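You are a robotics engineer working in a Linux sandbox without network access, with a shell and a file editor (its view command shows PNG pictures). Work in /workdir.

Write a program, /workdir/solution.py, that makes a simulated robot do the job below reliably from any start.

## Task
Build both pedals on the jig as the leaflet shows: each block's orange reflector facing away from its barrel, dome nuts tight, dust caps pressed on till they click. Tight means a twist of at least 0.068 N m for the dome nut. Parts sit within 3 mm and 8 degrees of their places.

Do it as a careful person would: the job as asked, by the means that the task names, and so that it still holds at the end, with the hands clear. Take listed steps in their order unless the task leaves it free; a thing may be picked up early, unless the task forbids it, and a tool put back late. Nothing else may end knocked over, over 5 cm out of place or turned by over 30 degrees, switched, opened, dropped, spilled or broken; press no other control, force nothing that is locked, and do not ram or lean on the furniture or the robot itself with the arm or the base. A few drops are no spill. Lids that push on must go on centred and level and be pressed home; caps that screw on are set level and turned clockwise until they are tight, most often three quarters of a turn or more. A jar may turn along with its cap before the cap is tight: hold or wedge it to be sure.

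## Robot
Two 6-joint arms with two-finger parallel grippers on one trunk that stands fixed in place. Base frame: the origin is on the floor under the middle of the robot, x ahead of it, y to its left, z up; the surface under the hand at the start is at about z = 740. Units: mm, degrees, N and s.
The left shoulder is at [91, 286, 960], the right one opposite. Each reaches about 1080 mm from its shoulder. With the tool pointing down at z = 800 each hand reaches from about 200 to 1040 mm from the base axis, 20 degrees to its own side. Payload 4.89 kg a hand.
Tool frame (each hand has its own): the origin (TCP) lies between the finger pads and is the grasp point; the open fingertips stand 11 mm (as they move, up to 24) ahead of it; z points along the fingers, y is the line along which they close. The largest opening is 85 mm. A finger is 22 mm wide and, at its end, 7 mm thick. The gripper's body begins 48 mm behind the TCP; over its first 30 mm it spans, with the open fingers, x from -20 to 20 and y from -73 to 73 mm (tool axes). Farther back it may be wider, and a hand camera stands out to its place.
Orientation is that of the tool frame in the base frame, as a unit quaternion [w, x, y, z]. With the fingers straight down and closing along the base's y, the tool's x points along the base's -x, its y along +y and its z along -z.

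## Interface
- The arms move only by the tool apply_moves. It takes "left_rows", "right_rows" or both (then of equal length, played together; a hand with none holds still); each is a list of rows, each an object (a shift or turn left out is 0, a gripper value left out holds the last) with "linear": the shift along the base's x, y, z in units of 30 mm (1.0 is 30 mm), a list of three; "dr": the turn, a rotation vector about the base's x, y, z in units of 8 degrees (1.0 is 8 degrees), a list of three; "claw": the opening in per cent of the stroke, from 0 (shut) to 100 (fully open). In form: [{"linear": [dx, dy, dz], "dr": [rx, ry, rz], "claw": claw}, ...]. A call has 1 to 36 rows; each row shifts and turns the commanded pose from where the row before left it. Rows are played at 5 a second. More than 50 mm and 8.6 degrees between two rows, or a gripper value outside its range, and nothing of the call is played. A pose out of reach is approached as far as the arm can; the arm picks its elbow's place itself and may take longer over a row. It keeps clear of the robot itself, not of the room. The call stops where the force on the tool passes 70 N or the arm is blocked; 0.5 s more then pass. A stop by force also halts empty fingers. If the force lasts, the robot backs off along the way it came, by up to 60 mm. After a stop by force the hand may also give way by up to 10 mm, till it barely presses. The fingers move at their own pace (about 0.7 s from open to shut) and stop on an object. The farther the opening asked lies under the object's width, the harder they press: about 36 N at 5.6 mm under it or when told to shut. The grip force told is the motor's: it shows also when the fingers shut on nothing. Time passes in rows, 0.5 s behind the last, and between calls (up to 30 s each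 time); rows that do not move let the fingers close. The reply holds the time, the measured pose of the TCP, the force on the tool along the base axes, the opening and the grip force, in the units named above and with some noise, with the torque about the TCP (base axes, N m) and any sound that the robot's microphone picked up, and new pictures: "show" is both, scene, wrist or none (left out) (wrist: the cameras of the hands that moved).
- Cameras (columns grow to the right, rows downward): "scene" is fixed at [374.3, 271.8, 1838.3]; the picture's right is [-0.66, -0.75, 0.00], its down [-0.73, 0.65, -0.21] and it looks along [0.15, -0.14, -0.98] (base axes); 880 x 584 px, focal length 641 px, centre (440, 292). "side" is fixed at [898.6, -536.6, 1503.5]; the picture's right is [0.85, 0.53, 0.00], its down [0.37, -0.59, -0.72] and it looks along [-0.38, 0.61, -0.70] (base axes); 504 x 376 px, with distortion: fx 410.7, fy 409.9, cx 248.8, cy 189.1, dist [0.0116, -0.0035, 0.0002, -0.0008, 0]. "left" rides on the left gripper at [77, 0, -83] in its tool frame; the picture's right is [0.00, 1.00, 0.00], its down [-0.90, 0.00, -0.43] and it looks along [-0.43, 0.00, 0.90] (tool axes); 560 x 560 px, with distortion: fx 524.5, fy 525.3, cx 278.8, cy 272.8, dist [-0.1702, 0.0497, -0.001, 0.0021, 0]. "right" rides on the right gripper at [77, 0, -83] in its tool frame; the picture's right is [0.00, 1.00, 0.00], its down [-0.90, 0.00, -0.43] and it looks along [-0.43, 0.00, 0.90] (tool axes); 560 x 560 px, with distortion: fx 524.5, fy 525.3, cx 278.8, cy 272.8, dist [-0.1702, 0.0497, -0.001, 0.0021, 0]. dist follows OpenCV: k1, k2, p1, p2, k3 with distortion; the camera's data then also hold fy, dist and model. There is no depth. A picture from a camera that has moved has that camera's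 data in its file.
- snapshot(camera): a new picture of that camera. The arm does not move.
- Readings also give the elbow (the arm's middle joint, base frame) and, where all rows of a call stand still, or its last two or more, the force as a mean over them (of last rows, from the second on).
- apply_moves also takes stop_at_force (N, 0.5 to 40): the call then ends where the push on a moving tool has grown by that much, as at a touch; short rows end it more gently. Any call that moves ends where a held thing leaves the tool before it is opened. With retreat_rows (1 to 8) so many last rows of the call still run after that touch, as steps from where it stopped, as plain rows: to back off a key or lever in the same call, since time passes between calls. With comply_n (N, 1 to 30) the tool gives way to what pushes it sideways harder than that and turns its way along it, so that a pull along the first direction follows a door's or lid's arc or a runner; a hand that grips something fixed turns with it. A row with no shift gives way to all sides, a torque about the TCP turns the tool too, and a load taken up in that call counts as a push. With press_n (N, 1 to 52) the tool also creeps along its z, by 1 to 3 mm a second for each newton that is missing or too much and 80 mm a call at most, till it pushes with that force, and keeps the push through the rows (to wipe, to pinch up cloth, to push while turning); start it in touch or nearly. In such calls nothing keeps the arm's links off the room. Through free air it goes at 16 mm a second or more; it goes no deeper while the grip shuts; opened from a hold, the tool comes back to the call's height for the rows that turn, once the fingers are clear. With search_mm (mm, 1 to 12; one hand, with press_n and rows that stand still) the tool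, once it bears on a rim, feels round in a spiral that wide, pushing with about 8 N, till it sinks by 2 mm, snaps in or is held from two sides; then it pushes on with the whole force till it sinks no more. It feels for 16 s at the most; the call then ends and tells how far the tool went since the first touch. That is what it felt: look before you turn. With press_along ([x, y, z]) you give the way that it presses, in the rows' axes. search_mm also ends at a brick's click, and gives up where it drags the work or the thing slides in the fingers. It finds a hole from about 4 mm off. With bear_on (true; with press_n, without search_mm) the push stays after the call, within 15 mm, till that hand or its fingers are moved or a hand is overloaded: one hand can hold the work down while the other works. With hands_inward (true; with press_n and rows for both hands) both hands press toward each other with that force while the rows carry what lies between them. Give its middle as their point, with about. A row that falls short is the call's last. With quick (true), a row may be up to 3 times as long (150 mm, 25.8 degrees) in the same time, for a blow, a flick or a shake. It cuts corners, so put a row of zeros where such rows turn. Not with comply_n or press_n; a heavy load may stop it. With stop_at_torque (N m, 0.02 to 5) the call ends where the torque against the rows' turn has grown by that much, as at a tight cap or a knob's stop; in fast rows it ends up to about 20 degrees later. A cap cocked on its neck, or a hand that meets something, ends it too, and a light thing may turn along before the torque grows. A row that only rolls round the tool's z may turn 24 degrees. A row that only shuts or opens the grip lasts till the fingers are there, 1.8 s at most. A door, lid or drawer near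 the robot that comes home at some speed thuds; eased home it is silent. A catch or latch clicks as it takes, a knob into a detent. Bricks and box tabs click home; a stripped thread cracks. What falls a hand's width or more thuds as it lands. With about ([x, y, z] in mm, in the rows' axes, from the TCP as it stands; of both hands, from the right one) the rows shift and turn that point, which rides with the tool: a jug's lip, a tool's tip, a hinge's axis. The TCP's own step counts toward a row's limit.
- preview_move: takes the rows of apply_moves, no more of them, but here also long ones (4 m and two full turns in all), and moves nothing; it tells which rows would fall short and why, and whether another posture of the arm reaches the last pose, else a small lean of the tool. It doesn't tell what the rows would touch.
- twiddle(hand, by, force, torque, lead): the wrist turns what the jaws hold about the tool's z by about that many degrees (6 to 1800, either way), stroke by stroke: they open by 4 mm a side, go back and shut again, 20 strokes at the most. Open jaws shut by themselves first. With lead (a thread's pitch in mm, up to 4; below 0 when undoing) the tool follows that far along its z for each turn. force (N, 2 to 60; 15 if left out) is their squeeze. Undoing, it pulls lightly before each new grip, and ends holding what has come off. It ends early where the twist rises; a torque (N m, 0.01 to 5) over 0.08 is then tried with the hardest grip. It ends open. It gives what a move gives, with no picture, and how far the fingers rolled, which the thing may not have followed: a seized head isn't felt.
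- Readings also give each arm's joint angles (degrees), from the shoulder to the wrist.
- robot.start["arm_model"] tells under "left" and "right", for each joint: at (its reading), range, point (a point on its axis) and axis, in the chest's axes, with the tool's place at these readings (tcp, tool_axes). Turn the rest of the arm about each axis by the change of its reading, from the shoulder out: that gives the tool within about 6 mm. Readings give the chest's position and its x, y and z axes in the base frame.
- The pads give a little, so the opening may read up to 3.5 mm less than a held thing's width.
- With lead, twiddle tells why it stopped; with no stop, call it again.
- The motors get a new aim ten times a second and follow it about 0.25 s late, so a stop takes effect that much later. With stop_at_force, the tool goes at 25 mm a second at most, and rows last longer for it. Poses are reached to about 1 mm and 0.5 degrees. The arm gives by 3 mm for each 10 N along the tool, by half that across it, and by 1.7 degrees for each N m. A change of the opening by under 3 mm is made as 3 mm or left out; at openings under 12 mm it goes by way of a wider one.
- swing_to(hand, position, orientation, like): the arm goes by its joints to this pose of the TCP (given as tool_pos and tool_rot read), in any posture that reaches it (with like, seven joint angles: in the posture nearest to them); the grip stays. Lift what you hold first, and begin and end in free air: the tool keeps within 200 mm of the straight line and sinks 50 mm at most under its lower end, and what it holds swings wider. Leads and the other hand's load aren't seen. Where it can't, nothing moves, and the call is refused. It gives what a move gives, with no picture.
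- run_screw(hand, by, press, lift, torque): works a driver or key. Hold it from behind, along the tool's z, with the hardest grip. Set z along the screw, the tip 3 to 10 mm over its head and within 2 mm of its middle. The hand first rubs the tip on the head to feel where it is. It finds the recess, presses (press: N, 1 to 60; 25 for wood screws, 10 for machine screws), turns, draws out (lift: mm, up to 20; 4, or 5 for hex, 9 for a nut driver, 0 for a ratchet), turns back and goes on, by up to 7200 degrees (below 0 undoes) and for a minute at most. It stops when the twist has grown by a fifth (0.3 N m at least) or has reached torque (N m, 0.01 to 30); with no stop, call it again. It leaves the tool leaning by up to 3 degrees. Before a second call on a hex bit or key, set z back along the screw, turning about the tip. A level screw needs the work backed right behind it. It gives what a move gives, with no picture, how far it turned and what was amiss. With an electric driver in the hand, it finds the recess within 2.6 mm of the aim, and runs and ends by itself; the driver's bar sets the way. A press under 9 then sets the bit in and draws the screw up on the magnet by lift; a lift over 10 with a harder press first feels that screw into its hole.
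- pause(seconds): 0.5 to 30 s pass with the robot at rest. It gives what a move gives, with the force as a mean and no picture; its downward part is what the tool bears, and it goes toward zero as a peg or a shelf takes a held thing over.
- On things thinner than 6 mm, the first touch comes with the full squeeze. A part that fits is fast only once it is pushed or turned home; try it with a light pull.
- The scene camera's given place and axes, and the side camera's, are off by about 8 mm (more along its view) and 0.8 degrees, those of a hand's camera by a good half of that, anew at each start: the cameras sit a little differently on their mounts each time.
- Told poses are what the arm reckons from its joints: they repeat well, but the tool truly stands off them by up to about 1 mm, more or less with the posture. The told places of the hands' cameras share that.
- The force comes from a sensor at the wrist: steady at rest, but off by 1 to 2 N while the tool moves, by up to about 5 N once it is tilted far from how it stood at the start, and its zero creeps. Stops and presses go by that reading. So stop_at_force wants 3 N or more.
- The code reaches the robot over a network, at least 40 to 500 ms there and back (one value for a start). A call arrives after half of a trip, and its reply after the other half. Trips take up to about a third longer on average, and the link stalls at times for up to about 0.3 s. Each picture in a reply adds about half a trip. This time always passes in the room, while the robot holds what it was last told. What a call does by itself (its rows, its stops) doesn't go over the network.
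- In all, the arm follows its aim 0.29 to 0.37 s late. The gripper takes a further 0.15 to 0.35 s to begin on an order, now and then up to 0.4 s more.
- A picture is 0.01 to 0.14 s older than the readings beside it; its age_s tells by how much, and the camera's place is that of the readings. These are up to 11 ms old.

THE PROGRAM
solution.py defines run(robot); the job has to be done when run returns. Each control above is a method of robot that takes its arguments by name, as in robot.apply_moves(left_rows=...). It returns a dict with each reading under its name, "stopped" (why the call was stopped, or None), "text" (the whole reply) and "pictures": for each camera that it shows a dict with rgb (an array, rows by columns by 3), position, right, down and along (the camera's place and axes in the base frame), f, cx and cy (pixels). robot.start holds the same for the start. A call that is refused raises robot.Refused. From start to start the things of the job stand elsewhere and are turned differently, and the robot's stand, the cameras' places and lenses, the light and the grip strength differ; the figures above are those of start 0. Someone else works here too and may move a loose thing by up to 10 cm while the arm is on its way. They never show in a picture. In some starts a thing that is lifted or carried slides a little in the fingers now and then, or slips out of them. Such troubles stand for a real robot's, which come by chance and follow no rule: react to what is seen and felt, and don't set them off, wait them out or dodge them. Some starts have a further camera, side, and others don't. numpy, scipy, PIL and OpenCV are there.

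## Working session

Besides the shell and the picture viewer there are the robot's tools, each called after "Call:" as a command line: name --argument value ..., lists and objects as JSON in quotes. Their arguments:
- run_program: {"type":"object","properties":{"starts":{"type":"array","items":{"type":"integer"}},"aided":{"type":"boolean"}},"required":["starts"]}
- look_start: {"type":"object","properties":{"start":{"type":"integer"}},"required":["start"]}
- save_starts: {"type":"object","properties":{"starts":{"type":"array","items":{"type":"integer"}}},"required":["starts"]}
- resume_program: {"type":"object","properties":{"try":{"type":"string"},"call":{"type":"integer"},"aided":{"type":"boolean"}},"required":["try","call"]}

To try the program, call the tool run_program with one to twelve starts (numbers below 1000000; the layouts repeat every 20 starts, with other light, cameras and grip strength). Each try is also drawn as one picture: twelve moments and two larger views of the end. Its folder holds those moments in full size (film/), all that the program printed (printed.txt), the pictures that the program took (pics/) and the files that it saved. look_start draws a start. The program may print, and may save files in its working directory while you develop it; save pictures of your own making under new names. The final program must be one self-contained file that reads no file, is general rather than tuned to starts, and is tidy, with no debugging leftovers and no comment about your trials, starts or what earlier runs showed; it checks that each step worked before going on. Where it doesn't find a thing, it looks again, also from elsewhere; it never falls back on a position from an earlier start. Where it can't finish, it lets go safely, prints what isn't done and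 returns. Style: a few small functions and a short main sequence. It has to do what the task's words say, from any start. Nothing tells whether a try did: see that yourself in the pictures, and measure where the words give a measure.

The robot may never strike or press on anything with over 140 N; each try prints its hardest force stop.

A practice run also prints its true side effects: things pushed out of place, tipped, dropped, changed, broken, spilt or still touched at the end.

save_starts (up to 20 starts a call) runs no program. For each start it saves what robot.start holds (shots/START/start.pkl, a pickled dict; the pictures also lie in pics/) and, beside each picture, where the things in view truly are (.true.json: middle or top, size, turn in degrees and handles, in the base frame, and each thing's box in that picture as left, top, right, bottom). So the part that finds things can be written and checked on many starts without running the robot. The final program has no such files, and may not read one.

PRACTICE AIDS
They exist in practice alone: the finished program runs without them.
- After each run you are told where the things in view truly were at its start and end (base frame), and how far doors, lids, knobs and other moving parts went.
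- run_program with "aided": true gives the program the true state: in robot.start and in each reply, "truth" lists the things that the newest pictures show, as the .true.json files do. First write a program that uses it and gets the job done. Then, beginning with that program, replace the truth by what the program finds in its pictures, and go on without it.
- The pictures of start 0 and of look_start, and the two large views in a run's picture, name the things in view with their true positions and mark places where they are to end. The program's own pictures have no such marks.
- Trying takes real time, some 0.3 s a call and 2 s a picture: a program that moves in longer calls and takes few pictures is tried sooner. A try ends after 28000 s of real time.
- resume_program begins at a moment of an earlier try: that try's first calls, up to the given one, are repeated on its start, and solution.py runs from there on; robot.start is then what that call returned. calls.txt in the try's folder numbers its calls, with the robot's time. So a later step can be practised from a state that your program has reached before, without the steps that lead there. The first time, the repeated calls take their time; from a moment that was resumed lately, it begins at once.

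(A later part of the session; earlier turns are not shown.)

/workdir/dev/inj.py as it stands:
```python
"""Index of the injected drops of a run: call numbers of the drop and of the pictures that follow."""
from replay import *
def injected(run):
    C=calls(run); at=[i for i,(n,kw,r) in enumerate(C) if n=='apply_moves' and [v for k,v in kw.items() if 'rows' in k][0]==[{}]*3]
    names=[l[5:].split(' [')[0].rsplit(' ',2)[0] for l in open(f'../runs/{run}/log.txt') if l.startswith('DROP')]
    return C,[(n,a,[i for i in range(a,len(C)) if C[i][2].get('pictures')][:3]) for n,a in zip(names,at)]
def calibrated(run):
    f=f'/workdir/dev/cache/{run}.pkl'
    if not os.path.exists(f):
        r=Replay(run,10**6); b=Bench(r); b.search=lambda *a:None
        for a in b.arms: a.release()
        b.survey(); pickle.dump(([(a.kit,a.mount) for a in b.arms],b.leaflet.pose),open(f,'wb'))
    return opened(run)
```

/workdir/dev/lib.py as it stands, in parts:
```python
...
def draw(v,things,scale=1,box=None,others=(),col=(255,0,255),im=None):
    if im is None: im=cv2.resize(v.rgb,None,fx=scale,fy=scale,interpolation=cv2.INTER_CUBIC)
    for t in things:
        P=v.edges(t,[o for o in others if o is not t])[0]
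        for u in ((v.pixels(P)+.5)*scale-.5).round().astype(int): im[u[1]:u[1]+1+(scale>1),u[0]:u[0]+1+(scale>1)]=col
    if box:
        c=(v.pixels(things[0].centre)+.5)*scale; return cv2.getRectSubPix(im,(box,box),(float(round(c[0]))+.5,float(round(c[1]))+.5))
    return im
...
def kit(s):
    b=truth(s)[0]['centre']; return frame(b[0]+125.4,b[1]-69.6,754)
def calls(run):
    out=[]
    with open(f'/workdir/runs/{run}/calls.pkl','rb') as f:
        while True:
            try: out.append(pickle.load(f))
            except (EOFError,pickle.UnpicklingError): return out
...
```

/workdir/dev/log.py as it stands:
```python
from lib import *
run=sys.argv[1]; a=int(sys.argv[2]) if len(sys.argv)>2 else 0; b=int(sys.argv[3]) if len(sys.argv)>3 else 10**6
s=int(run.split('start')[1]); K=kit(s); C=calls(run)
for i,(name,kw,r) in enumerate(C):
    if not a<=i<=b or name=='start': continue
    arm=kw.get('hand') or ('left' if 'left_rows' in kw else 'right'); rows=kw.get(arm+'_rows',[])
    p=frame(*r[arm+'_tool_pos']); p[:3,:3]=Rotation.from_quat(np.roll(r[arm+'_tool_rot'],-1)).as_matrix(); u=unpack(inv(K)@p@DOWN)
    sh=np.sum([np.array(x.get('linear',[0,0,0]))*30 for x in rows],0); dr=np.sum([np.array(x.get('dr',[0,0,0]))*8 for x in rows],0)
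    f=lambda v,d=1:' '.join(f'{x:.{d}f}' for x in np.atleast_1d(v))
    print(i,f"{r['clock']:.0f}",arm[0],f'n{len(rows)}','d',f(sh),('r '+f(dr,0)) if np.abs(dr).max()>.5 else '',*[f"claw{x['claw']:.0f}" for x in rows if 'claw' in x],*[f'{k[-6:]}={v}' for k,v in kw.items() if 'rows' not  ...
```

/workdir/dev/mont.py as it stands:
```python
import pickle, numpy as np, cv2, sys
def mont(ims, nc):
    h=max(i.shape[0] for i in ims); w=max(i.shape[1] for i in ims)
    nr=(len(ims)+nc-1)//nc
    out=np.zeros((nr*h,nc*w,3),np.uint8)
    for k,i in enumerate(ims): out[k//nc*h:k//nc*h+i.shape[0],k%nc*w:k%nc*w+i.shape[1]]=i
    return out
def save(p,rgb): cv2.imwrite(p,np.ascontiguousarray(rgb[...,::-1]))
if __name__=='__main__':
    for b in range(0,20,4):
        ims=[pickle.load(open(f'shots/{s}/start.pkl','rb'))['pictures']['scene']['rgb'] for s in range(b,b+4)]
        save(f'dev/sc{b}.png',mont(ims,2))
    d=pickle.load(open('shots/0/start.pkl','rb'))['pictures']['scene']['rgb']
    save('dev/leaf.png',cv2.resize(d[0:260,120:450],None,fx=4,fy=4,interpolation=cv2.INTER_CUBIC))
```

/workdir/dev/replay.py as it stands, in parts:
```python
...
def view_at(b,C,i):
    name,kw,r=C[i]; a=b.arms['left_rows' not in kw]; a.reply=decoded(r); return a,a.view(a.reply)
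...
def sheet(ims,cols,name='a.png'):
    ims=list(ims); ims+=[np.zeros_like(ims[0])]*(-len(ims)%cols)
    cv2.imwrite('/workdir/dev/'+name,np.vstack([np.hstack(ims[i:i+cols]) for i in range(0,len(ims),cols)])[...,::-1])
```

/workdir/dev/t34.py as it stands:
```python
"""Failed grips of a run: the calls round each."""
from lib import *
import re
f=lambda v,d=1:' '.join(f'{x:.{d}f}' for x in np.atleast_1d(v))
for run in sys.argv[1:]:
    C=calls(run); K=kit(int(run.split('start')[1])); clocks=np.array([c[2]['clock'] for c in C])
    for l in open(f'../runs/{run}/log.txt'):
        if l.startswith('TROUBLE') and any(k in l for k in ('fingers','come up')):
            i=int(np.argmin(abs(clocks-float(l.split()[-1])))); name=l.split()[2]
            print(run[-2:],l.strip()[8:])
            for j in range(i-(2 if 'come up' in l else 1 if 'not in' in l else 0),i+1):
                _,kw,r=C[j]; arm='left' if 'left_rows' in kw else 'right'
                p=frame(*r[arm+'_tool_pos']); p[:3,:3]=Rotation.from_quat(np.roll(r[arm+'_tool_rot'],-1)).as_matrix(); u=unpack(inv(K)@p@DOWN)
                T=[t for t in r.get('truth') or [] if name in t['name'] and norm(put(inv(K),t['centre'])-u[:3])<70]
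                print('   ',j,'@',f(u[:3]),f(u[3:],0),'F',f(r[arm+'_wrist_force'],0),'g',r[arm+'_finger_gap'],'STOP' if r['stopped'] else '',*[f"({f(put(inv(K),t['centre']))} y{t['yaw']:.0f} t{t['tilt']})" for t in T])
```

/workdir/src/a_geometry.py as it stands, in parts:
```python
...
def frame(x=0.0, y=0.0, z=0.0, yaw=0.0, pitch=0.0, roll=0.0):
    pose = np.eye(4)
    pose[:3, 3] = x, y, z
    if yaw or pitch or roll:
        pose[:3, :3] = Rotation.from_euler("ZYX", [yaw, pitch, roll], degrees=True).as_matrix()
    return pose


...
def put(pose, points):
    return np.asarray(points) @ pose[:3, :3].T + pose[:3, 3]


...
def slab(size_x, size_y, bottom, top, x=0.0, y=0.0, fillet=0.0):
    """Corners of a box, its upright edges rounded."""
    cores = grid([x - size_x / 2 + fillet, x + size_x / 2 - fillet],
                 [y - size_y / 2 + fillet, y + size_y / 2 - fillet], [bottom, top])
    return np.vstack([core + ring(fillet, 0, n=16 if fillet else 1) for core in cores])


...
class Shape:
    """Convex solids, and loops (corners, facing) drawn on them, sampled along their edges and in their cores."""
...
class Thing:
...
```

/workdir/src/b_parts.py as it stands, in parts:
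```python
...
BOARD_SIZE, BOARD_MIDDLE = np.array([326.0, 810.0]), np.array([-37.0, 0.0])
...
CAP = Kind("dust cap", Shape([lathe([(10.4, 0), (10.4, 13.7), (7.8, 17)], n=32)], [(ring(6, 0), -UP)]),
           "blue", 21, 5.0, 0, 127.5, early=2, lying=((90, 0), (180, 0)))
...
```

Call:
run_program --starts '[80,81,82,83,84,85,86,87,88,90,92,97]' --aided true

```text
start 80: the program ran to its end; ended at 2677 s after 788 calls; force stops 0; side effects: pedal cage0 was dropped, not set down; pedal barrel0 was dropped, not set down; pedal barrel1 was dropped, not set down; pedal cage1 was dropped, not set down; picture: runs/015_start80/film.png
truly, at the start (base frame, mm): ball bearing middle [556.0, 214.0, 764.0], turned -90.0 degrees; inner plate with tie rods middle [761.0, 374.0, 806.0], turned -90.0 degrees; pedal barrel middle [780.0, 241.0, 790.0], turned -111.0 degrees; outer plate middle [601.0, 369.0, 764.0], turned -90.0 degrees; rubber block middle [681.0, 344.0, 790.0], turned 180.0 degrees; rubber block middle [804.0, 512.0, 790.0], turned -106.0 degrees; ball bearing middle [556.0, 74.0, 764.0], turned -90.0 degrees; inner plate with tie rods middle [761.0, -86.0, 806.0], turned -90.0 degrees; pedal barrel middle [636.0, -280.0, 776.0], turned -47.0 degrees; outer plate middle [601.0, -81.0, 764.0], turned -90.0 degrees; rubber block middle [755.0, 50.0, 790.0], turned -59.0 degrees; rubber block middle [601.0, -182.0, 790.0], turned 48.0 degrees; dome nut middle [531.0, 344.0, 768.0], turned -90.0 degrees; dome nut middle [531.0, 404.0, 768.0], turned -90.0 degrees; dust cap middle [612.0, 514.0, 763.0], turned -109.0 degrees; dome nut middle [531.0, -56.0, 768.0], turned -90.0 degrees
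truly, at the end (base frame, mm): ball bearing middle [682.0, 70.0, 804.0], turned -115.0 degrees; inner plate with tie rods middle [681.0, 219.0, 838.0], turned -90.0 degrees; pedal barrel middle [681.0, 219.0, 834.0], turned 118.0 degrees; outer plate middle [601.0, 369.0, 764.0], turned -90.0 degrees; rubber block middle [681.0, 344.0, 790.0], turned -180.0 degrees; rubber block middle [804.0, 512.0, 790.0], turned -106.0 degrees; ball bearing middle [682.0, 70.0, 797.0], turned -97.0 degrees; inner plate with tie rods middle [682.0, 69.0, 852.0], turned -92.0 degrees; pedal barrel middle [682.0, 70.0, 848.0], turned 33.0 degrees; outer plate middle [601.0, -81.0, 764.0], turned -90.0 degrees; rubber block middle [755.0, 50.0, 790.0], turned -59.0 degrees; rubber block middle [601.0, -182.0, 790.0], turned 48.0 degrees; dome nut middle [531.0, 344.0, 768.0], turned -90.0 degrees; dome nut middle [531.0, 404.0, 768.0], turned -90.0 degrees; dust cap middle [612.0, 514.0, 763.0], turned -109.0 degrees; dome nut middle [531.0, -56.0, 768.0], turned -90.0 degrees
.  258.]
TROUBLE injected 1342.7
DROP inner plate 12 12 [  0. -75. 258.]
TROUBLE injected 1460.3
DROP barrel 7 9 [  0.  75. 250.]
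TROUBLE injected 2090.6
DROP barrel 3 9 [-116.   14.  250.]
TROUBLE injected 2217.9
DROP barrel 11 13 [  0. -75. 249.]
TROUBLE injected 2389.6
DROP barrel 6 9 [ -0. -76. 249.]
TROUBLE injected 2570.6

start 81: the program ran to its end; ended at 2464 s after 1115 calls; force stops 0; side effects: none; picture: runs/015_start81/film.png
truly, at the start (base frame, mm): ball bearing middle [656.0, 114.0, 764.0], turned -90.0 degrees; inner plate with tie rods middle [861.0, 274.0, 806.0], turned -90.0 degrees; pedal barrel middle [698.0, 369.0, 790.0], turned 84.0 degrees; outer plate middle [701.0, 269.0, 764.0], turned -90.0 degrees; rubber block middle [855.0, 51.0, 790.0], turned -59.0 degrees; rubber block middle [888.0, 500.0, 753.0], turned 39.0 degrees; ball bearing middle [656.0, -26.0, 764.0], turned -90.0 degrees; inner plate with tie rods middle [861.0, -186.0, 806.0], turned -90.0 degrees; pedal barrel middle [795.0, -258.0, 790.0], turned 178.0 degrees; outer plate middle [701.0, -181.0, 764.0], turned -90.0 degrees; rubber block middle [781.0, -156.0, 790.0], turned 180.0 degrees; rubber block middle [772.0, -310.0, 790.0], turned -65.0 degrees; dome nut middle [631.0, 244.0, 768.0], turned -90.0 degrees; dome nut middle [631.0, 304.0, 768.0], turned -90.0 degrees; dust cap middle [763.0, 278.0, 763.0], turned 101.0 degrees; dome nut middle [631.0, -156.0, 768.0], turned -90.0 degrees
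truly, at the end (base frame, mm): ball bearing middle [780.0, 119.0, 797.0], turned -107.0 degrees; inner plate with tie rods middle [780.0, 119.0, 845.0], turned -90.0 degrees; pedal barrel middle [780.0, 119.0, 841.0], turned 26.0 degrees; outer plate middle [780.0, 119.0, 879.0], turned -90.0 degrees; rubber block middle [780.0, 149.0, 841.0], turned 91.0 degrees; rubber block middle [780.0, -62.0, 841.0], turned -91.0 degrees; ball bearing middle [780.0, -31.0, 797.0], turned -89.0 degrees; inner plate with tie rods middle [779.0, -31.0, 845.0], turned -91.0 degrees; pedal barrel middle [779.0, -31.0, 841.0], turned -153.0 degrees; outer plate middle [780.0, -31.0, 879.0], turned -91.0 degrees; rubber block middle [780.0, 88.0, 841.0], turned -90.0 degrees; rubber block middle [780.0, 0.0, 841.0], turned 87.0 degrees; dome nut middle [780.0, 150.0, 887.0], turned -175.0 degrees; dome nut middle [780.0, 88.0, 887.0], turned 171.0 degrees; dust cap middle [780.0, 119.0, 890.0], turned 43.0 degrees; dome nut middle [780.0, 0.0, 887.0], turned -58.0 degrees
TROUBLE the dust cap is not in the fingers 1650.5
TROUBLE the dust cap is in the way of the fingers 1746.0
TROUBLE the dust cap is in the way of the fingers 1784.0
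TROUBLE the dust cap is in the way of the fingers 1900.3
TROUBLE the dust cap is in the way of the fingers 1992.3

start 82: the program did not end by itself; ended at 17871 s after 3299 calls; force stops 0; side effects: pedal cage0 was dropped, not set down; pedal cage1 was dropped, not set down; picture: runs/015_start82/film.png
truly, at the start (base frame, mm): ball bearing middle [656.0, 114.0, 764.0], turned -90.0 degrees; inner plate with tie rods middle [861.0, 274.0, 806.0], turned -90.0 degrees; pedal barrel middle [872.0, 447.0, 790.0], turned 143.0 degrees; outer plate middle [701.0, 269.0, 764.0], turned -90.0 degrees; rubber block middle [870.0, 181.0, 790.0], turned -166.0 degrees; rubber block middle [781.0, 309.0, 790.0], turned 90.0 degrees; ball bearing middle [656.0, -26.0, 764.0], turned -90.0 degrees; inner plate with tie rods middle [861.0, -186.0, 806.0], turned -90.0 degrees; pedal barrel middle [727.0, -228.0, 790.0], turned 174.0 degrees; outer plate middle [701.0, -181.0, 764.0], turned -90.0 degrees; rubber block middle [852.0, -67.0, 790.0], turned -146.0 degrees; rubber block middle [781.0, -221.0, 790.0], turned -90.0 degrees; dome nut middle [631.0, 244.0, 768.0], turned -90.0 degrees; dome nut middle [631.0, 304.0, 768.0], turned -90.0 degrees; dust cap middle [816.0, 445.0, 763.0], turned -37.0 degrees; dome nut middle [631.0, -156.0, 768.0], turned -90.0 degrees
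truly, at the end (base frame, mm): ball bearing middle [779.0, 119.0, 797.0], turned -119.0 degrees; inner plate with tie rods middle [854.0, 229.0, 762.0], turned -29.0 degrees; pedal barrel middle [872.0, 447.0, 790.0], turned 143.0 degrees; outer plate middle [700.0, 269.0, 764.0], turned -90.0 degrees; rubber block middle [915.0, 188.0, 770.0], turned 149.0 degrees; rubber block middle [780.0, 309.0, 790.0], turned 90.0 degrees; ball bearing middle [779.0, -31.0, 797.0], turned -71.0 degrees; inner plate with tie rods middle [779.0, 119.0, 845.0], turned 89.0 degrees; pedal barrel middle [724.0, -228.0, 790.0], turned 174.0 degrees; outer plate middle [699.0, -181.0, 764.0], turned -90.0 degrees; rubber block middle [850.0, -67.0, 790.0], turned -146.0 degrees; rubber block middle [778.0, -221.0, 790.0], turned -90.0 degrees; dome nut middle [630.0, 244.0, 768.0], turned -90.0 degrees; dome nut middle [630.0, 304.0, 768.0], turned -90.0 degrees; dust cap middle [816.0, 445.0, 763.0], turned -38.0 degrees; dome nut middle [629.0, -156.0, 768.0], turned -90.0 degrees

start 83: the program ran to its end; ended at 2091 s after 641 calls; force stops 0; side effects: pedal barrel0 was dropped, not set down; pedal cage0 was dropped, not set down; pedal cage1 was dropped, not set down; pedal barrel1 was dropped, not set down; picture: runs/015_start83/film.png
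truly, at the start (base frame, mm): ball bearing middle [556.0, 114.0, 764.0], turned -90.0 degrees; inner plate with tie rods middle [761.0, 274.0, 806.0], turned -90.0 degrees; pedal barrel middle [601.0, 415.0, 790.0], turned -110.0 degrees; outer plate middle [601.0, 269.0, 764.0], turned -90.0 degrees; rubber block middle [681.0, 244.0, 790.0], turned -180.0 degrees; rubber block middle [850.0, 409.0, 752.0], turned -101.0 degrees; ball bearing middle [556.0, -26.0, 764.0], turned -90.0 degrees; inner plate with tie rods middle [761.0, -186.0, 806.0], turned -90.0 degrees; pedal barrel middle [657.0, -358.0, 790.0], turned 161.0 degrees; outer plate middle [601.0, -181.0, 764.0], turned -90.0 degrees; rubber block middle [751.0, -57.0, 790.0], turned -134.0 degrees; rubber block middle [776.0, -398.0, 776.0], turned -167.0 degrees; dome nut middle [531.0, 244.0, 768.0], turned -90.0 degrees; dome nut middle [531.0, 304.0, 768.0], turned -90.0 degrees; dust cap middle [795.0, 315.0, 763.0], turned 113.0 degrees; dome nut middle [531.0, -156.0, 768.0], turned -90.0 degrees
truly, at the end (base frame, mm): ball bearing middle [681.0, 119.0, 797.0], turned -106.0 degrees; inner plate with tie rods middle [681.0, 119.0, 845.0], turned -91.0 degrees; pedal barrel middle [681.0, 119.0, 841.0], turned -173.0 degrees; outer plate middle [601.0, 269.0, 764.0], turned -90.0 degrees; rubber block middle [681.0, 244.0, 790.0], turned 180.0 degrees; rubber block middle [850.0, 409.0, 752.0], turned -101.0 degrees; ball bearing middle [681.0, -31.0, 797.0], turned -180.0 degrees; inner plate with tie rods middle [681.0, -31.0, 845.0], turned 89.0 degrees; pedal barrel middle [681.0, -31.0, 841.0], turned -63.0 degrees; outer plate middle [601.0, -181.0, 764.0], turned -90.0 degrees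; rubber block middle [751.0, -57.0, 790.0], turned -134.0 degrees; rubber block middle [776.0, -398.0, 776.0], turned -167.0 degrees; dome nut middle [531.0, 244.0, 768.0], turned -90.0 degrees; dome nut middle [531.0, 304.0, 768.0], turned -90.0 degrees; dust cap middle [795.0, 315.0, 763.0], turned 113.0 degrees; dome nut middle [531.0, -156.0, 768.0], turned -90.0 degrees
 259.]
TROUBLE injected 1483.6
DROP inner plate 13 14 [ -0. -75. 258.]
TROUBLE injected 1542.1
DROP barrel 12 12 [ -0.  75. 250.]
TROUBLE injected 1623.1
DROP barrel 2 9 [-145.   -0.  250.]
TROUBLE injected 1756.7
DROP barrel 10 13 [ -0. -75. 250.]
TROUBLE injected 1871.8
DROP barrel 4 8 [-73. -38. 250.]
TROUBLE injected 1986.9

start 84: the program ran to its end; ended at 6370 s after 1427 calls; force stops 0; side effects: pedal barrel1 was dropped, not set down; pedal barrel0 was dropped, not set down; pedal cage1 was dropped, not set down; pedal cage0 was dropped, not set down; picture: runs/015_start84/film.png
truly, at the start (base frame, mm): ball bearing middle [506.0, 114.0, 764.0], turned -90.0 degrees; inner plate with tie rods middle [711.0, 274.0, 806.0], turned -90.0 degrees; pedal barrel middle [720.0, 451.0, 790.0], turned 17.0 degrees; outer plate middle [551.0, 269.0, 764.0], turned -90.0 degrees; rubber block middle [599.0, 229.0, 790.0], turned -95.0 degrees; rubber block middle [642.0, 297.0, 790.0], turned -37.0 degrees; ball bearing middle [506.0, -26.0, 764.0], turned -90.0 degrees; inner plate with tie rods middle [711.0, -186.0, 806.0], turned -90.0 degrees; pedal barrel middle [711.0, -323.0, 790.0], turned 165.0 degrees; outer plate middle [551.0, -181.0, 764.0], turned -90.0 degrees; rubber block middle [631.0, -156.0, 790.0], turned -180.0 degrees; rubber block middle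 [564.0, -358.0, 790.0], turned 152.0 degrees; dome nut middle [481.0, 244.0, 768.0], turned -90.0 degrees; dome nut middle [481.0, 304.0, 768.0], turned -90.0 degrees; dust cap middle [594.0, 429.0, 763.0], turned 135.0 degrees; dome nut middle [481.0, -156.0, 768.0], turned -90.0 degrees
truly, at the end (base frame, mm): ball bearing middle [631.0, 119.0, 797.0], turned -107.0 degrees; inner plate with tie rods middle [631.0, 119.0, 845.0], turned 91.0 degrees; pedal barrel middle [631.0, 120.0, 841.0], turned 10.0 degrees; outer plate middle [551.0, 269.0, 764.0], turned -90.0 degrees; rubber block middle [599.0, 229.0, 790.0], turned -95.0 degrees; rubber block middle [642.0, 298.0, 790.0], turned -37.0 degrees; ball bearing middle [631.0, -31.0, 797.0], turned -119.0 degrees; inner plate with tie rods middle [632.0, -31.0, 845.0], turned 90.0 degrees; pedal barrel middle [631.0, -31.0, 841.0], turned -14.0 degrees; outer plate middle [551.0, -181.0, 764.0], turned -90.0 degrees; rubber block middle [631.0, -156.0, 790.0], turned 180.0 degrees; rubber block middle [564.0, -358.0, 790.0], turned 152.0 degrees; dome nut middle [481.0, 244.0, 768.0], turned -90.0 degrees; dome nut middle [481.0, 304.0, 768.0], turned -90.0 degrees; dust cap middle [594.0, 429.0, 763.0], turned 135.0 degrees; dome nut middle [481.0, -156.0, 768.0], turned -90.0 degrees
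inner plate is not in the fingers 3968.7
TROUBLE the inner plate is not in the fingers 5614.5
DROP barrel 3 12 [ 78. 366. 250.]
TROUBLE injected 5796.5
DROP barrel 3 8 [-109.   18.  250.]
TROUBLE injected 5923.3
DROP barrel 4 12 [  59. -294.  250.]
TROUBLE injected 6036.5
DROP barrel 4 8 [-72. -37. 250.]
TROUBLE injected 6175.1

start 85: the program did not end by itself; ended at 17434 s after 3832 calls; force stops 0; side effects: pedal block1 was dropped, not set down; pedal plate0 was dropped, not set down; pedal block0 was dropped, not set down; pedal block1 was dropped, not set down; pedal block0 was dropped, not set down; pedal plate1 was dropped, not set down; picture: runs/015_start85/film.png
truly, at the start (base frame, mm): ball bearing middle [606.0, 164.0, 764.0], turned -90.0 degrees; inner plate with tie rods middle [811.0, 324.0, 806.0], turned -90.0 degrees; pedal barrel middle [881.0, 465.0, 776.0], turned -121.0 degrees; outer plate middle [651.0, 319.0, 764.0], turned -90.0 degrees; rubber block middle [794.0, 259.0, 790.0], turned -118.0 degrees; rubber block middle [803.0, 498.0, 790.0], turned 117.0 degrees; ball bearing middle [606.0, 24.0, 764.0], turned -90.0 degrees; inner plate with tie rods middle [811.0, -136.0, 806.0], turned -90.0 degrees; pedal barrel middle [657.0, -196.0, 790.0], turned -26.0 degrees; outer plate middle [651.0, -131.0, 764.0], turned -90.0 degrees; rubber block middle [731.0, -106.0, 790.0], turned -180.0 degrees; rubber block middle [756.0, -218.0, 790.0], turned -59.0 degrees; dome nut middle [581.0, 294.0, 768.0], turned -90.0 degrees; dome nut middle [581.0, 354.0, 768.0], turned -90.0 degrees; dust cap middle [665.0, 444.0, 763.0], turned 29.0 degrees; dome nut middle [581.0, -106.0, 768.0], turned -90.0 degrees
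truly, at the end (base frame, mm): ball bearing middle [731.0, 169.0, 797.0], turned -101.0 degrees; inner plate with tie rods middle [731.0, 169.0, 845.0], turned -90.0 degrees; pedal barrel middle [731.0, 169.0, 841.0], turned 175.0 degrees; outer plate middle [675.0, 283.0, 756.0], turned -148.0 degrees; rubber block middle [731.0, 200.0, 841.0], turned 97.0 degrees; rubber block middle [731.0, -12.0, 841.0], turned -89.0 degrees; ball bearing middle [731.0, 20.0, 797.0], turned -98.0 degrees; inner plate with tie rods middle [731.0, 19.0, 845.0], turned -89.0 degrees; pedal barrel middle [731.0, 19.0, 841.0], turned 7.0 degrees; outer plate middle [731.0, 169.0, 879.0], turned 90.0 degrees; rubber block middle [731.0, 138.0, 841.0], turned -90.0 degrees; rubber block middle [731.0, 50.0, 841.0], turned 90.0 degrees; dome nut middle [581.0, 294.0, 768.0], turned -90.0 degrees; dome nut middle [581.0, 354.0, 768.0], turned -90.0 degrees; dust cap middle [665.0, 444.0, 763.0], turned 29.0 degrees; dome nut middle [581.0, -106.0, 768.0], turned -90.0 degrees

start 86: the program did not end by itself; ended at 16458 s after 3331 calls; force stops 0; side effects: pedal block0 was dropped, not set down; pedal block1 was dropped, not set down; pedal block1 was dropped, not set down; pedal block0 was dropped, not set down; pedal plate1 was dropped, not set down; pedal plate0 was dropped, not set down; picture: runs/015_start86/film.png
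truly, at the start (base frame, mm): ball bearing middle [656.0, 114.0, 764.0], turned -90.0 degrees; inner plate with tie rods middle [861.0, 274.0, 806.0], turned -90.0 degrees; pedal barrel middle [862.0, 444.0, 790.0], turned 113.0 degrees; outer plate middle [701.0, 269.0, 764.0], turned -90.0 degrees; rubber block middle [781.0, 244.0, 790.0], turned 180.0 degrees; rubber block middle [786.0, 502.0, 752.0], turned 175.0 degrees; ball bearing middle [656.0, -26.0, 764.0], turned -90.0 degrees; inner plate with tie rods middle [861.0, -186.0, 806.0], turned -90.0 degrees; pedal barrel middle [839.0, -392.0, 776.0], turned 31.0 degrees; outer plate middle [701.0, -181.0, 764.0], turned -90.0 degrees; rubber block middle [856.0, 126.0, 790.0], turned -173.0 degrees; rubber block middle [729.0, -382.0, 776.0], turned -71.0 degrees; dome nut middle [631.0, 244.0, 768.0], turned -90.0 degrees; dome nut middle [631.0, 304.0, 768.0], turned -90.0 degrees; dust cap middle [787.0, 362.0, 763.0], turned 159.0 degrees; dome nut middle [631.0, -156.0, 768.0], turned -90.0 degrees
truly, at the end (base frame, mm): ball bearing middle [781.0, 119.0, 797.0], turned -98.0 degrees; inner plate with tie rods middle [780.0, 119.0, 845.0], turned -90.0 degrees; pedal barrel middle [781.0, 119.0, 841.0], turned 50.0 degrees; outer plate middle [776.0, 262.0, 767.0], turned 67.0 degrees; rubber block middle [781.0, 150.0, 841.0], turned 87.0 degrees; rubber block middle [781.0, -62.0, 841.0], turned -90.0 degrees; ball bearing middle [781.0, -31.0, 797.0], turned -80.0 degrees; inner plate with tie rods middle [781.0, -31.0, 845.0], turned -90.0 degrees; pedal barrel middle [781.0, -30.0, 841.0], turned 92.0 degrees; outer plate middle [781.0, 119.0, 879.0], turned 90.0 degrees; rubber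 block middle [780.0, 88.0, 841.0], turned -90.0 degrees; rubber block middle [781.0, 0.0, 841.0], turned 91.0 degrees; dome nut middle [631.0, 244.0, 768.0], turned -90.0 degrees; dome nut middle [631.0, 304.0, 768.0], turned -90.0 degrees; dust cap middle [787.0, 362.0, 763.0], turned 159.0 degrees; dome nut middle [631.0, -156.0, 768.0], turned -90.0 degrees

start 87: the program did not end by itself; ended at 27122 s after 7789 calls; force stops 2, the hardest at 89 N; side effects: none; picture: runs/015_start87/film.png
truly, at the start (base frame, mm): ball bearing middle [506.0, 214.0, 764.0], turned -90.0 degrees; inner plate with tie rods middle [711.0, 374.0, 806.0], turned -90.0 degrees; pedal barrel middle [575.0, 508.0, 790.0], turned -83.0 degrees; outer plate middle [551.0, 369.0, 764.0], turned -90.0 degrees; rubber block middle [631.0, 344.0, 790.0], turned 180.0 degrees; rubber block middle [755.0, 409.0, 790.0], turned 21.0 degrees; ball bearing middle [506.0, 74.0, 764.0], turned -90.0 degrees; inner plate with tie rods middle [711.0, -86.0, 806.0], turned -90.0 degrees; pedal barrel middle [642.0, -233.0, 790.0], turned -57.0 degrees; outer plate middle [551.0, -81.0, 764.0], turned -90.0 degrees; rubber block middle [631.0, -56.0, 790.0], turned 180.0 degrees; rubber block middle [660.0, -182.0, 790.0], turned 16.0 degrees; dome nut middle [481.0, 344.0, 768.0], turned -90.0 degrees; dome nut middle [481.0, 404.0, 768.0], turned -90.0 degrees; dust cap middle [689.0, 544.0, 763.0], turned -101.0 degrees; dome nut middle [481.0, -56.0, 768.0], turned -90.0 degrees
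truly, at the end (base frame, mm): ball bearing middle [631.0, 219.0, 797.0], turned -99.0 degrees; inner plate with tie rods middle [630.0, 219.0, 845.0], turned -89.0 degrees; pedal barrel middle [630.0, 219.0, 841.0], turned -142.0 degrees; outer plate middle [630.0, 219.0, 879.0], turned 91.0 degrees; rubber block middle [630.0, 249.0, 841.0], turned 90.0 degrees; rubber block middle [630.0, 38.0, 841.0], turned -77.0 degrees; ball bearing middle [631.0, 69.0, 797.0], turned -100.0 degrees; inner plate with tie rods middle [631.0, 69.0, 845.0], turned -93.0 degrees; pedal barrel middle [631.0, 69.0, 841.0], turned -31.0 degrees; outer plate middle [630.0, 69.0, 886.0], turned -97.0 degrees; rubber block middle [630.0, 188.0, 841.0], turned -88.0 degrees; rubber block middle [633.0, 99.0, 841.0], turned 101.0 degrees; dome nut middle [630.0, 250.0, 893.0], turned 28.0 degrees; dome nut middle [572.0, 192.0, 759.0], turned 169.0 degrees; dust cap middle [688.0, 544.0, 763.0], turned -101.0 degrees; dome nut middle [630.0, 188.0, 893.0], turned -150.0 degrees

start 88: the program ran to its end; ended at 2078 s after 1192 calls; force stops 0; side effects: none; picture: runs/015_start88/film.png
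truly, at the start (base frame, mm): ball bearing middle [656.0, 114.0, 764.0], turned -90.0 degrees; inner plate with tie rods middle [861.0, 274.0, 806.0], turned -90.0 degrees; pedal barrel middle [873.0, 440.0, 790.0], turned 94.0 degrees; outer plate middle [701.0, 269.0, 764.0], turned -90.0 degrees; rubber block middle [781.0, 244.0, 790.0], turned -180.0 degrees; rubber block middle [778.0, 439.0, 790.0], turned 22.0 degrees; ball bearing middle [656.0, -26.0, 764.0], turned -90.0 degrees; inner plate with tie rods middle [861.0, -186.0, 806.0], turned -90.0 degrees; pedal barrel middle [829.0, -265.0, 790.0], turned 37.0 degrees; outer plate middle [701.0, -181.0, 764.0], turned -90.0 degrees; rubber block middle [864.0, 40.0, 790.0], turned -21.0 degrees; rubber block middle [797.0, -391.0, 776.0], turned -141.0 degrees; dome nut middle [631.0, 244.0, 768.0], turned -90.0 degrees; dome nut middle [631.0, 304.0, 768.0], turned -90.0 degrees; dust cap middle [926.0, 419.0, 749.0], turned -55.0 degrees; dome nut middle [631.0, -156.0, 768.0], turned -90.0 degrees
truly, at the end (base frame, mm): ball bearing middle [781.0, 118.0, 797.0], turned -98.0 degrees; inner plate with tie rods middle [781.0, 119.0, 845.0], turned -91.0 degrees; pedal barrel middle [781.0, 119.0, 841.0], turned 27.0 degrees; outer plate middle [782.0, 119.0, 879.0], turned -90.0 degrees; rubber block middle [781.0, 149.0, 841.0], turned 88.0 degrees; rubber block middle [780.0, -61.0, 841.0], turned -93.0 degrees; ball bearing middle [780.0, -31.0, 797.0], turned -87.0 degrees; inner plate with tie rods middle [780.0, -31.0, 845.0], turned -91.0 degrees; pedal barrel middle [780.0, -31.0, 841.0], turned 66.0 degrees; outer plate middle [780.0, -31.0, 879.0], turned -91.0 degrees; rubber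 block middle [781.0, 87.0, 841.0], turned -91.0 degrees; rubber block middle [780.0, 0.0, 841.0], turned 91.0 degrees; dome nut middle [782.0, 150.0, 887.0], turned -141.0 degrees; dome nut middle [781.0, 88.0, 887.0], turned 175.0 degrees; dust cap middle [781.0, 119.0, 890.0], turned -120.0 degrees; dome nut middle [780.0, 0.0, 887.0], turned -43.0 degrees

start 90: the program ran to its end; ended at 20559 s after 6615 calls; force stops 6, the hardest at 105 N; side effects: none; picture: runs/015_start90/film.png
truly, at the start (base frame, mm): ball bearing middle [556.0, 214.0, 764.0], turned -90.0 degrees; inner plate with tie rods middle [761.0, 374.0, 806.0], turned -90.0 degrees; pedal barrel middle [703.0, 476.0, 790.0], turned -82.0 degrees; outer plate middle [601.0, 369.0, 764.0], turned -90.0 degrees; rubber block middle [681.0, 344.0, 790.0], turned -180.0 degrees; rubber block middle [739.0, 547.0, 790.0], turned -27.0 degrees; ball bearing middle [556.0, 74.0, 764.0], turned -90.0 degrees; inner plate with tie rods middle [761.0, -86.0, 806.0], turned -90.0 degrees; pedal barrel middle [638.0, -106.0, 790.0], turned 70.0 degrees; outer plate middle [601.0, -81.0, 764.0], turned -90.0 degrees; rubber block middle [681.0, -56.0, 790.0], turned -180.0 degrees; rubber block middle [660.0, -294.0, 776.0], turned 11.0 degrees; dome nut middle [531.0, 344.0, 768.0], turned -90.0 degrees; dome nut middle [531.0, 404.0, 768.0], turned -90.0 degrees; dust cap middle [831.0, 503.0, 749.0], turned -178.0 degrees; dome nut middle [531.0, -56.0, 768.0], turned -90.0 degrees
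truly, at the end (base frame, mm): ball bearing middle [681.0, 219.0, 797.0], turned -90.0 degrees; inner plate with tie rods middle [681.0, 219.0, 845.0], turned -92.0 degrees; pedal barrel middle [681.0, 219.0, 841.0], turned -144.0 degrees; outer plate middle [681.0, 219.0, 879.0], turned 88.0 degrees; rubber block middle [683.0, 250.0, 841.0], turned 88.0 degrees; rubber block middle [683.0, 39.0, 841.0], turned -88.0 degrees; ball bearing middle [681.0, 69.0, 797.0], turned -97.0 degrees; inner plate with tie rods middle [681.0, 69.0, 845.0], turned -87.0 degrees; pedal barrel middle [681.0, 69.0, 841.0], turned 103.0 degrees; outer plate middle [681.0, 69.0, 879.0], turned -86.0 degrees; rubber block middle [680.0, 187.0, 841.0], turned -92.0 degrees; rubber block middle [679.0, 100.0, 841.0], turned 91.0 degrees; dome nut middle [682.0, 250.0, 893.0], turned 27.0 degrees; dome nut middle [680.0, 188.0, 893.0], turned -152.0 degrees; dust cap middle [681.0, 219.0, 890.0], turned -86.0 degrees; dome nut middle [619.0, 57.0, 759.0], turned -15.0 degrees
E injected 20032.2
DROP dust cap 4 9 [-87.  30. 201.]
TROUBLE injected 20177.6
DROP dust cap 8 10 [  0.  75. 199.]
TROUBLE injected 20223.9
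DROP dust cap 4 12 [  -4. -257.  201.]
TROUBLE injected 20321.1
DROP dust cap 2 10 [-149.   -1.  200.]
TROUBLE injected 20452.0
DROP dust cap 10 10 [  0. -75. 199.]
TROUBLE injected 20506.5

start 92: the program ran to its end; ended at 1953 s after 1029 calls; force stops 0; side effects: none; picture: runs/015_start92/film.png
truly, at the start (base frame, mm): ball bearing middle [656.0, 264.0, 764.0], turned -90.0 degrees; inner plate with tie rods middle [861.0, 424.0, 806.0], turned -90.0 degrees; pedal barrel middle [888.0, 542.0, 790.0], turned 59.0 degrees; outer plate middle [701.0, 419.0, 764.0], turned -90.0 degrees; rubber block middle [843.0, 201.0, 790.0], turned 140.0 degrees; rubber block middle [767.0, 588.0, 790.0], turned 107.0 degrees; ball bearing middle [656.0, 124.0, 764.0], turned -90.0 degrees; inner plate with tie rods middle [861.0, -36.0, 806.0], turned -90.0 degrees; pedal barrel middle [832.0, -112.0, 790.0], turned -47.0 degrees; outer plate middle [701.0, -31.0, 764.0], turned -90.0 degrees; rubber block middle [859.0, 78.0, 790.0], turned -161.0 degrees; rubber block middle [769.0, -157.0, 790.0], turned 8.0 degrees; dome nut middle [631.0, 394.0, 768.0], turned -90.0 degrees; dome nut middle [631.0, 454.0, 768.0], turned -90.0 degrees; dust cap middle [901.0, 430.0, 763.0], turned 80.0 degrees; dome nut middle [631.0, -6.0, 768.0], turned -90.0 degrees
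truly, at the end (base frame, mm): ball bearing middle [781.0, 269.0, 797.0], turned -92.0 degrees; inner plate with tie rods middle [780.0, 269.0, 845.0], turned -90.0 degrees; pedal barrel middle [781.0, 269.0, 841.0], turned -1.0 degrees; outer plate middle [781.0, 269.0, 879.0], turned 89.0 degrees; rubber block middle [780.0, 299.0, 841.0], turned 90.0 degrees; rubber block middle [781.0, 88.0, 841.0], turned -93.0 degrees; ball bearing middle [780.0, 119.0, 797.0], turned -103.0 degrees; inner plate with tie rods middle [780.0, 119.0, 845.0], turned -90.0 degrees; pedal barrel middle [780.0, 119.0, 841.0], turned 44.0 degrees; outer plate middle [780.0, 119.0, 879.0], turned -89.0 degrees; rubber block middle [780.0, 237.0, 841.0], turned -93.0 degrees; rubber block middle [780.0, 150.0, 841.0], turned 89.0 degrees; dome nut middle [781.0, 300.0, 887.0], turned -67.0 degrees; dome nut middle [780.0, 238.0, 887.0], turned 175.0 degrees; dust cap middle [780.0, 269.0, 890.0], turned -135.0 degrees; dome nut middle [780.0, 150.0, 887.0], turned 175.0 degrees
TROUBLE stopped in row 6 (left hand): the held thing left the tool; the commande

start 97: the program ran to its end; ended at 23573 s after 7470 calls; force stops 5, the hardest at 92 N; side effects: none; picture: runs/015_start97/film.png
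truly, at the start (base frame, mm): ball bearing middle [606.0, 164.0, 764.0], turned -90.0 degrees; inner plate with tie rods middle [811.0, 324.0, 806.0], turned -90.0 degrees; pedal barrel middle [704.0, 421.0, 790.0], turned 12.0 degrees; outer plate middle [651.0, 319.0, 764.0], turned -90.0 degrees; rubber block middle [731.0, 294.0, 790.0], turned -180.0 degrees; rubber block middle [759.0, 420.0, 790.0], turned 28.0 degrees; ball bearing middle [606.0, 24.0, 764.0], turned -90.0 degrees; inner plate with tie rods middle [811.0, -136.0, 806.0], turned -90.0 degrees; pedal barrel middle [702.0, -260.0, 790.0], turned -76.0 degrees; outer plate middle [651.0, -131.0, 764.0], turned -90.0 degrees; rubber block middle [791.0, 80.0, 790.0], turned -14.0 degrees; rubber block middle [741.0, -209.0, 790.0], turned -88.0 degrees; dome nut middle [581.0, 294.0, 768.0], turned -90.0 degrees; dome nut middle [581.0, 354.0, 768.0], turned -90.0 degrees; dust cap middle [1043.0, 491.0, 749.0], turned -94.0 degrees; dome nut middle [581.0, -106.0, 768.0], turned -90.0 degrees
truly, at the end (base frame, mm): ball bearing middle [731.0, 169.0, 797.0], turned -101.0 degrees; inner plate with tie rods middle [731.0, 169.0, 845.0], turned -93.0 degrees; pedal barrel middle [731.0, 169.0, 841.0], turned -54.0 degrees; outer plate middle [731.0, 169.0, 879.0], turned 87.0 degrees; rubber block middle [734.0, 199.0, 841.0], turned 87.0 degrees; rubber block middle [729.0, -12.0, 841.0], turned -87.0 degrees; ball bearing middle [731.0, 19.0, 797.0], turned -98.0 degrees; inner plate with tie rods middle [731.0, 20.0, 845.0], turned -94.0 degrees; pedal barrel middle [731.0, 20.0, 841.0], turned -50.0 degrees; outer plate middle [731.0, 19.0, 879.0], turned -93.0 degrees; rubber block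 middle [730.0, 138.0, 841.0], turned -93.0 degrees; rubber block middle [733.0, 50.0, 841.0], turned 86.0 degrees; dome nut middle [733.0, 200.0, 893.0], turned -152.0 degrees; dome nut middle [676.0, 208.0, 759.0], turned 144.0 degrees; dust cap middle [1043.0, 491.0, 749.0], turned -94.0 degrees; dome nut middle [730.0, 138.0, 893.0], turned -152.0 degrees
TROUBLE the dome nut is out of reach 21719.9
TROUBLE the dome nut is not in the fingers 22175.0
TROUBLE the dome nut is not in the fingers 22634.3
TROUBLE the dome nut is not in the fingers 23101.6
TROUBLE the dome nut is not in the fingers 23565.2
Not done: the dome nut is not in the fingers. Not fitted: 1 x dome nut, 2 x dust
```

```bash
cd /workdir/runs; for s in 81 88 92; do echo "== $s"; grep -v -e recheck -e "^    on" -e seated 015_start$s/log.txt | tr '\n' ';' | sed 's/  reflector//g; s/;/; /g; s/  */ /g' | cut -c1-1500; echo; done
```

```text
== 81
 seen barrel [-83. 325.] 0.79 [-83. 325. 36.] 0; seen barrel [ 14. -303.] 0.74 [ 14. -303. 36.] 0; seen block [ 0. -200.] 0.81 [ 0. -200. 36.] 0; seen block [74. 7.] 0.8 [74. 7. 36.] 0; seen block [ -9. -355.] 0.79 [ -9. -355. 36.] 0; seen block [107. 456.] 0.57 [107. 456. -1.] 90; seen dust cap [-18. 234.] 0.87 [-18. 234. 8.] 0; seen dust cap [ -27. -433.] 0.81 [ -27. -433. -6.] 0; aside block [107. 420. -1. 70. 90. -20.]; seen block [-144. -3.] 0.84 [-144. -3. 36.] 0; -0.9; 0.5; 0.1; 0.5; -0.1; 1.2; 0.1; 0.7; 0.2; -0.4; tight 0.087 9.9 -0.2; tight 0.087 10.5 -0.3; -0.5; -0.1; tight 0.103 9.9 -1.1; tight 0.063 10.5 0.0; TROUBLE the dust cap is not in the fingers 1650.5; seen dust cap [-63. 147.] 0.85 [-63. 147. 8.] 0; TROUBLE the dust cap is in the way of the fingers 1746.0; seen dust cap [ -27. -434.] 0.76 [ -27. -434. -6.] 0; TROUBLE the dust cap is in the way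 of the fingers 1784.0; seen dust cap [ -27. -434.] 0.67 [ -27. -434. -6.] 0; aside dust cap [ -27. -434. -14. -0. -0. -0.]; drag dust cap True; seen dust cap [ -31. -421.] 0.74 [ -31. -421. -6.] 0; TROUBLE the dust cap is in the way of the fingers 1900.3; seen dust cap [ -31. -421.] 0.65 [ -31. -421. -6.] 0; TROUBLE the dust cap is in the way of the fingers 1992.3; seen dust cap [ -31. -421.] 0.59 [ -31. -421. -6.] 0; aside dust cap [ -31. -421. -14. -0. -0. -0.]; drag dust cap True; seen dust cap [ -31. -421.] 0.53 [ -32. -421. -6.] 0; seen dust cap [ -32. -421.] 0.54 [ -31. -421. -6.] 0; aside dust cap [ -31. -421.

== 88
 seen barrel [ 92. 396.] 0.76 [ 92. 396. 36.] 0; seen barrel [ 48. -309.] 0.71 [ 48. -309. 36.] 0; seen block [ -3. 395.] 0.8 [ -3. 395. 36.] 0; seen block [ 0. 200.] 0.8 [ 0. 200. 36.] 0; seen block [ 17. -435.] 0.8 [ 17. -435. 22.] 0; seen block [83. -4.] 0.73 [83. -4. 36.] 0; seen dust cap [ -20. -288.] 0.82 [ -20. -288. 8.] 0; seen dust cap [145. 375.] 0.79 [145. 375. -6.] 0; aside block [83. -4. -0. 70. 0. -0.]; seen block [-145. 0.] 0.81 [-145. 0. 36.] 1; 0.0; 1.0; 0.1; 0.0; 0.0; 0.7; -0.1; -0.1; 0.4; -0.2; tight 0.09 11.2 -0.2; tight 0.087 11.2 -0.0; 1.1; -1.2; tight 0.037 11.2 -0.1; tight 0.087 10.8 -0.3; -1.0; 0.2; 1.5; -0.5; 

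== 92
 seen barrel [107. 348.] 0.73 [107. 348. 36.] 0; seen barrel [ 51. -306.] 0.69 [ 51. -306. 36.] 0; seen block [ -12. -351.] 0.79 [ -12. -351. 36.] 0; seen block [-14. 394.] 0.77 [-14. 394. 36.] 0; seen block [62. 7.] 0.72 [62. 7. 36.] 0; seen block [ 78. -116.] 0.76 [ 78. -116. 36.] 0; seen dust cap [ 73. -398.] 0.82 [ 73. -398. 8.] 0; seen dust cap [120. 236.] 0.7 [120. 236. 8.] 0; 0.2; -0.2; 1.2; -1.4; TROUBLE stopped in row 6 (left hand): the held thing left the tool; the commanded pose is now the measured one 670.0; seen outer plate [-80. 226.] 0.92 [-80. 226. 10.] 0; 0.3; -0.3; 1.0; -1.3; 0.6; -0.1; tight 0.047 11.5 -0.7; tight 0.08 10.4 -0.5; 0.3; -0.3; tight 0.083 10.4 0.0; tight 0.073 10.4 -0.3; 0.6; -0.3; 0.6; -0.6; 
```

```bash
cd /workdir/dev && python t34.py 015_start81 | cut -c1-150; python - <<'E'
from lib import *
C=calls('015_start88')
print([t for t in C[-8][2]['truth'] if 'nut' in t['name']][:1] or [t for c in C[-40:] for t in c[2].get('truth') or [] if 'nut' in t['name']][-1:])
E
grep -n "dust cap" ../runs/015_start81/log.txt | sed -n 3,8p; ls ../runs/015_start82; du -sh ../runs/015_start87
```

```text
81 the dust cap is not in the fingers 1650.5
    837 @ -19.4 233.5 28.8 0 0 -0 F -0 0 1 g 35.7 
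    838 @ -19.5 233.5 28.8 -0 0 -0 F -0 0 0 g 0.0 
81 the dust cap is in the way of the fingers 1746.0
    886 @ -27.6 -432.2 23.7 -45 -0 0 F -1 -0 1 g 35.4 STOP
81 the dust cap is in the way of the fingers 1784.0
    899 @ -27.4 -433.5 23.6 45 -0 -0 F -0 -0 1 g 35.7 STOP
81 the dust cap is in the way of the fingers 1900.3
    932 @ -31.4 -419.1 23.9 -90 -0 -0 F -1 -0 1 g 35.4 STOP
81 the dust cap is in the way of the fingers 1992.3
    951 @ -31.6 -420.4 23.5 90 -0 -0 F -0 0 2 g 35.4 STOP
[{'name': 'dome nut', 'centre': [782.0, 150.0, 887.0], 'size': [10.0, 12.0, 13.0], 'yaw': -141.0, 'tilt': 0, 'foot_top_z': [881.0, 894.0]}]
85:    recheck dust cap 0.92 [-0.   0.4 -0.1]
86:TROUBLE the dust cap is not in the fingers 1650.5
87:    seen dust cap [-63. 147.] 0.85 [-63. 147.   8.] 0
88:    recheck dust cap 0.91 [ 0.1  0.  -0.1]
89:    on dust cap (0, 0) -0.8 [0.2 0.1]
90:  seated dust cap left 1727.6 0.74 [-0.4 74.8 -4.2]
calls.pkl
calls.txt
film
film.png
log.txt
pics
printed.txt
solution.py
2.8G	../runs/015_start87
```

```bash
cd /workdir/dev && cat > t40.py <<'E'
from inj import *
run='015_start81'; b,C=calibrated(run); IMS=[]
BOARD=Thing(Shape([slab(*BOARD_SIZE,-14,0,*BOARD_MIDDLE)],step=4),frame())
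for i in range(878,905):
    if C[i][2].get('pictures') and len(IMS)<4:
        a,v=view_at(b,C,i); IMS.append(draw(v,[Thing(CAP.shape,frame(-27,-434,-14)),BOARD],1,300))
sheet(IMS,4)
for i in range(883,887): print(i,[ (t['name'],put(inv(kit(81)),t['centre'])) for t in C[i][2].get('truth') or []][:3])
E
timeout 500 python t40.py | tail -4 | cut -c1-200; python log.py 015_start81 880 887 | cut -c1-180
```

```text
883 [('ball bearing', array([-1.4, 74.6, 43. ])), ('inner plate with tie rods', array([-2.4, 74.6, 91. ])), ('pedal barrel', array([-1.4, 74.6, 87. ]))]
884 [('ball bearing', array([-1.4, 74.6, 43. ])), ('inner plate with tie rods', array([-2.4, 74.6, 91. ])), ('pedal barrel', array([-1.4, 74.6, 87. ]))]
885 [('ball bearing', array([-1.4, 74.6, 43. ])), ('inner plate with tie rods', array([-2.4, 74.6, 91. ])), ('pedal barrel', array([-1.4, 74.6, 87. ]))]
886 [('ball bearing', array([-1.4, 74.6, 43. ])), ('inner plate with tie rods', array([-2.4, 74.6, 91. ])), ('pedal barrel', array([-1.4, 74.6, 87. ]))]
880 1732 l n14 d -438.6 379.3 85.0 r 0 -0 64 | @ -451.3 475.5 299.8 -0.3 -0.2 0.2 F -0.1 -0.5 0.0 Tz 0.0 g 85.3 0.0  
881 1733 r n1 d 0.0 0.0 0.0  claw100 | @ -450.3 -564.6 301.0 0.0 0.2 0.0 F -0.7 0.0 0.4 Tz 0.01 g 85.3 0.1  
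882 1736 r n13 d 422.3 131.8 -164.7 r -0 -0 -45 | @ -27.9 -432.4 136.4 -45.2 -0.3 -0.0 F -0.5 -0.1 0.7 Tz 0.02 g 85.3 0.1  
883 1738 r n1 d 0.0 0.0 0.0  show=wrist | @ -28.1 -432.8 136.4 -45.2 -0.4 0.0 F -0.7 0.2 0.8 Tz 0.01 g 85.3 0.1  
884 1739 r n1 d 0.0 0.0 0.0  claw41 | @ -28.1 -432.8 136.5 -45.2 -0.4 0.0 F -1.1 0.1 0.9 Tz 0.01 g 35.4 0.2  
885 1740 r n1 d 0.2 0.2 0.0  | @ -28.2 -431.9 136.6 -44.7 0.1 0.3 F -0.8 -0.3 0.7 Tz 0.02 g 35.4 0.1  
886 1746 r n25 d 0.3 -0.7 -120.8  _force=5.0 | @ -27.6 -432.2 23.7 -45.2 -0.1 0.0 F -1.2 -0.4 1.2 Tz 0.02 g 35.4 0.1 stopped in row 25 (right hand): the force on the tool changed b
887 1749 r n9 d 0.0 0.0 163.6  | @ -28.1 -432.1 187.6 -45.2 -0.3 -0.0 F -0.6 -0.3 -0.1 Tz -0.01 g 35.4 0.0  
```

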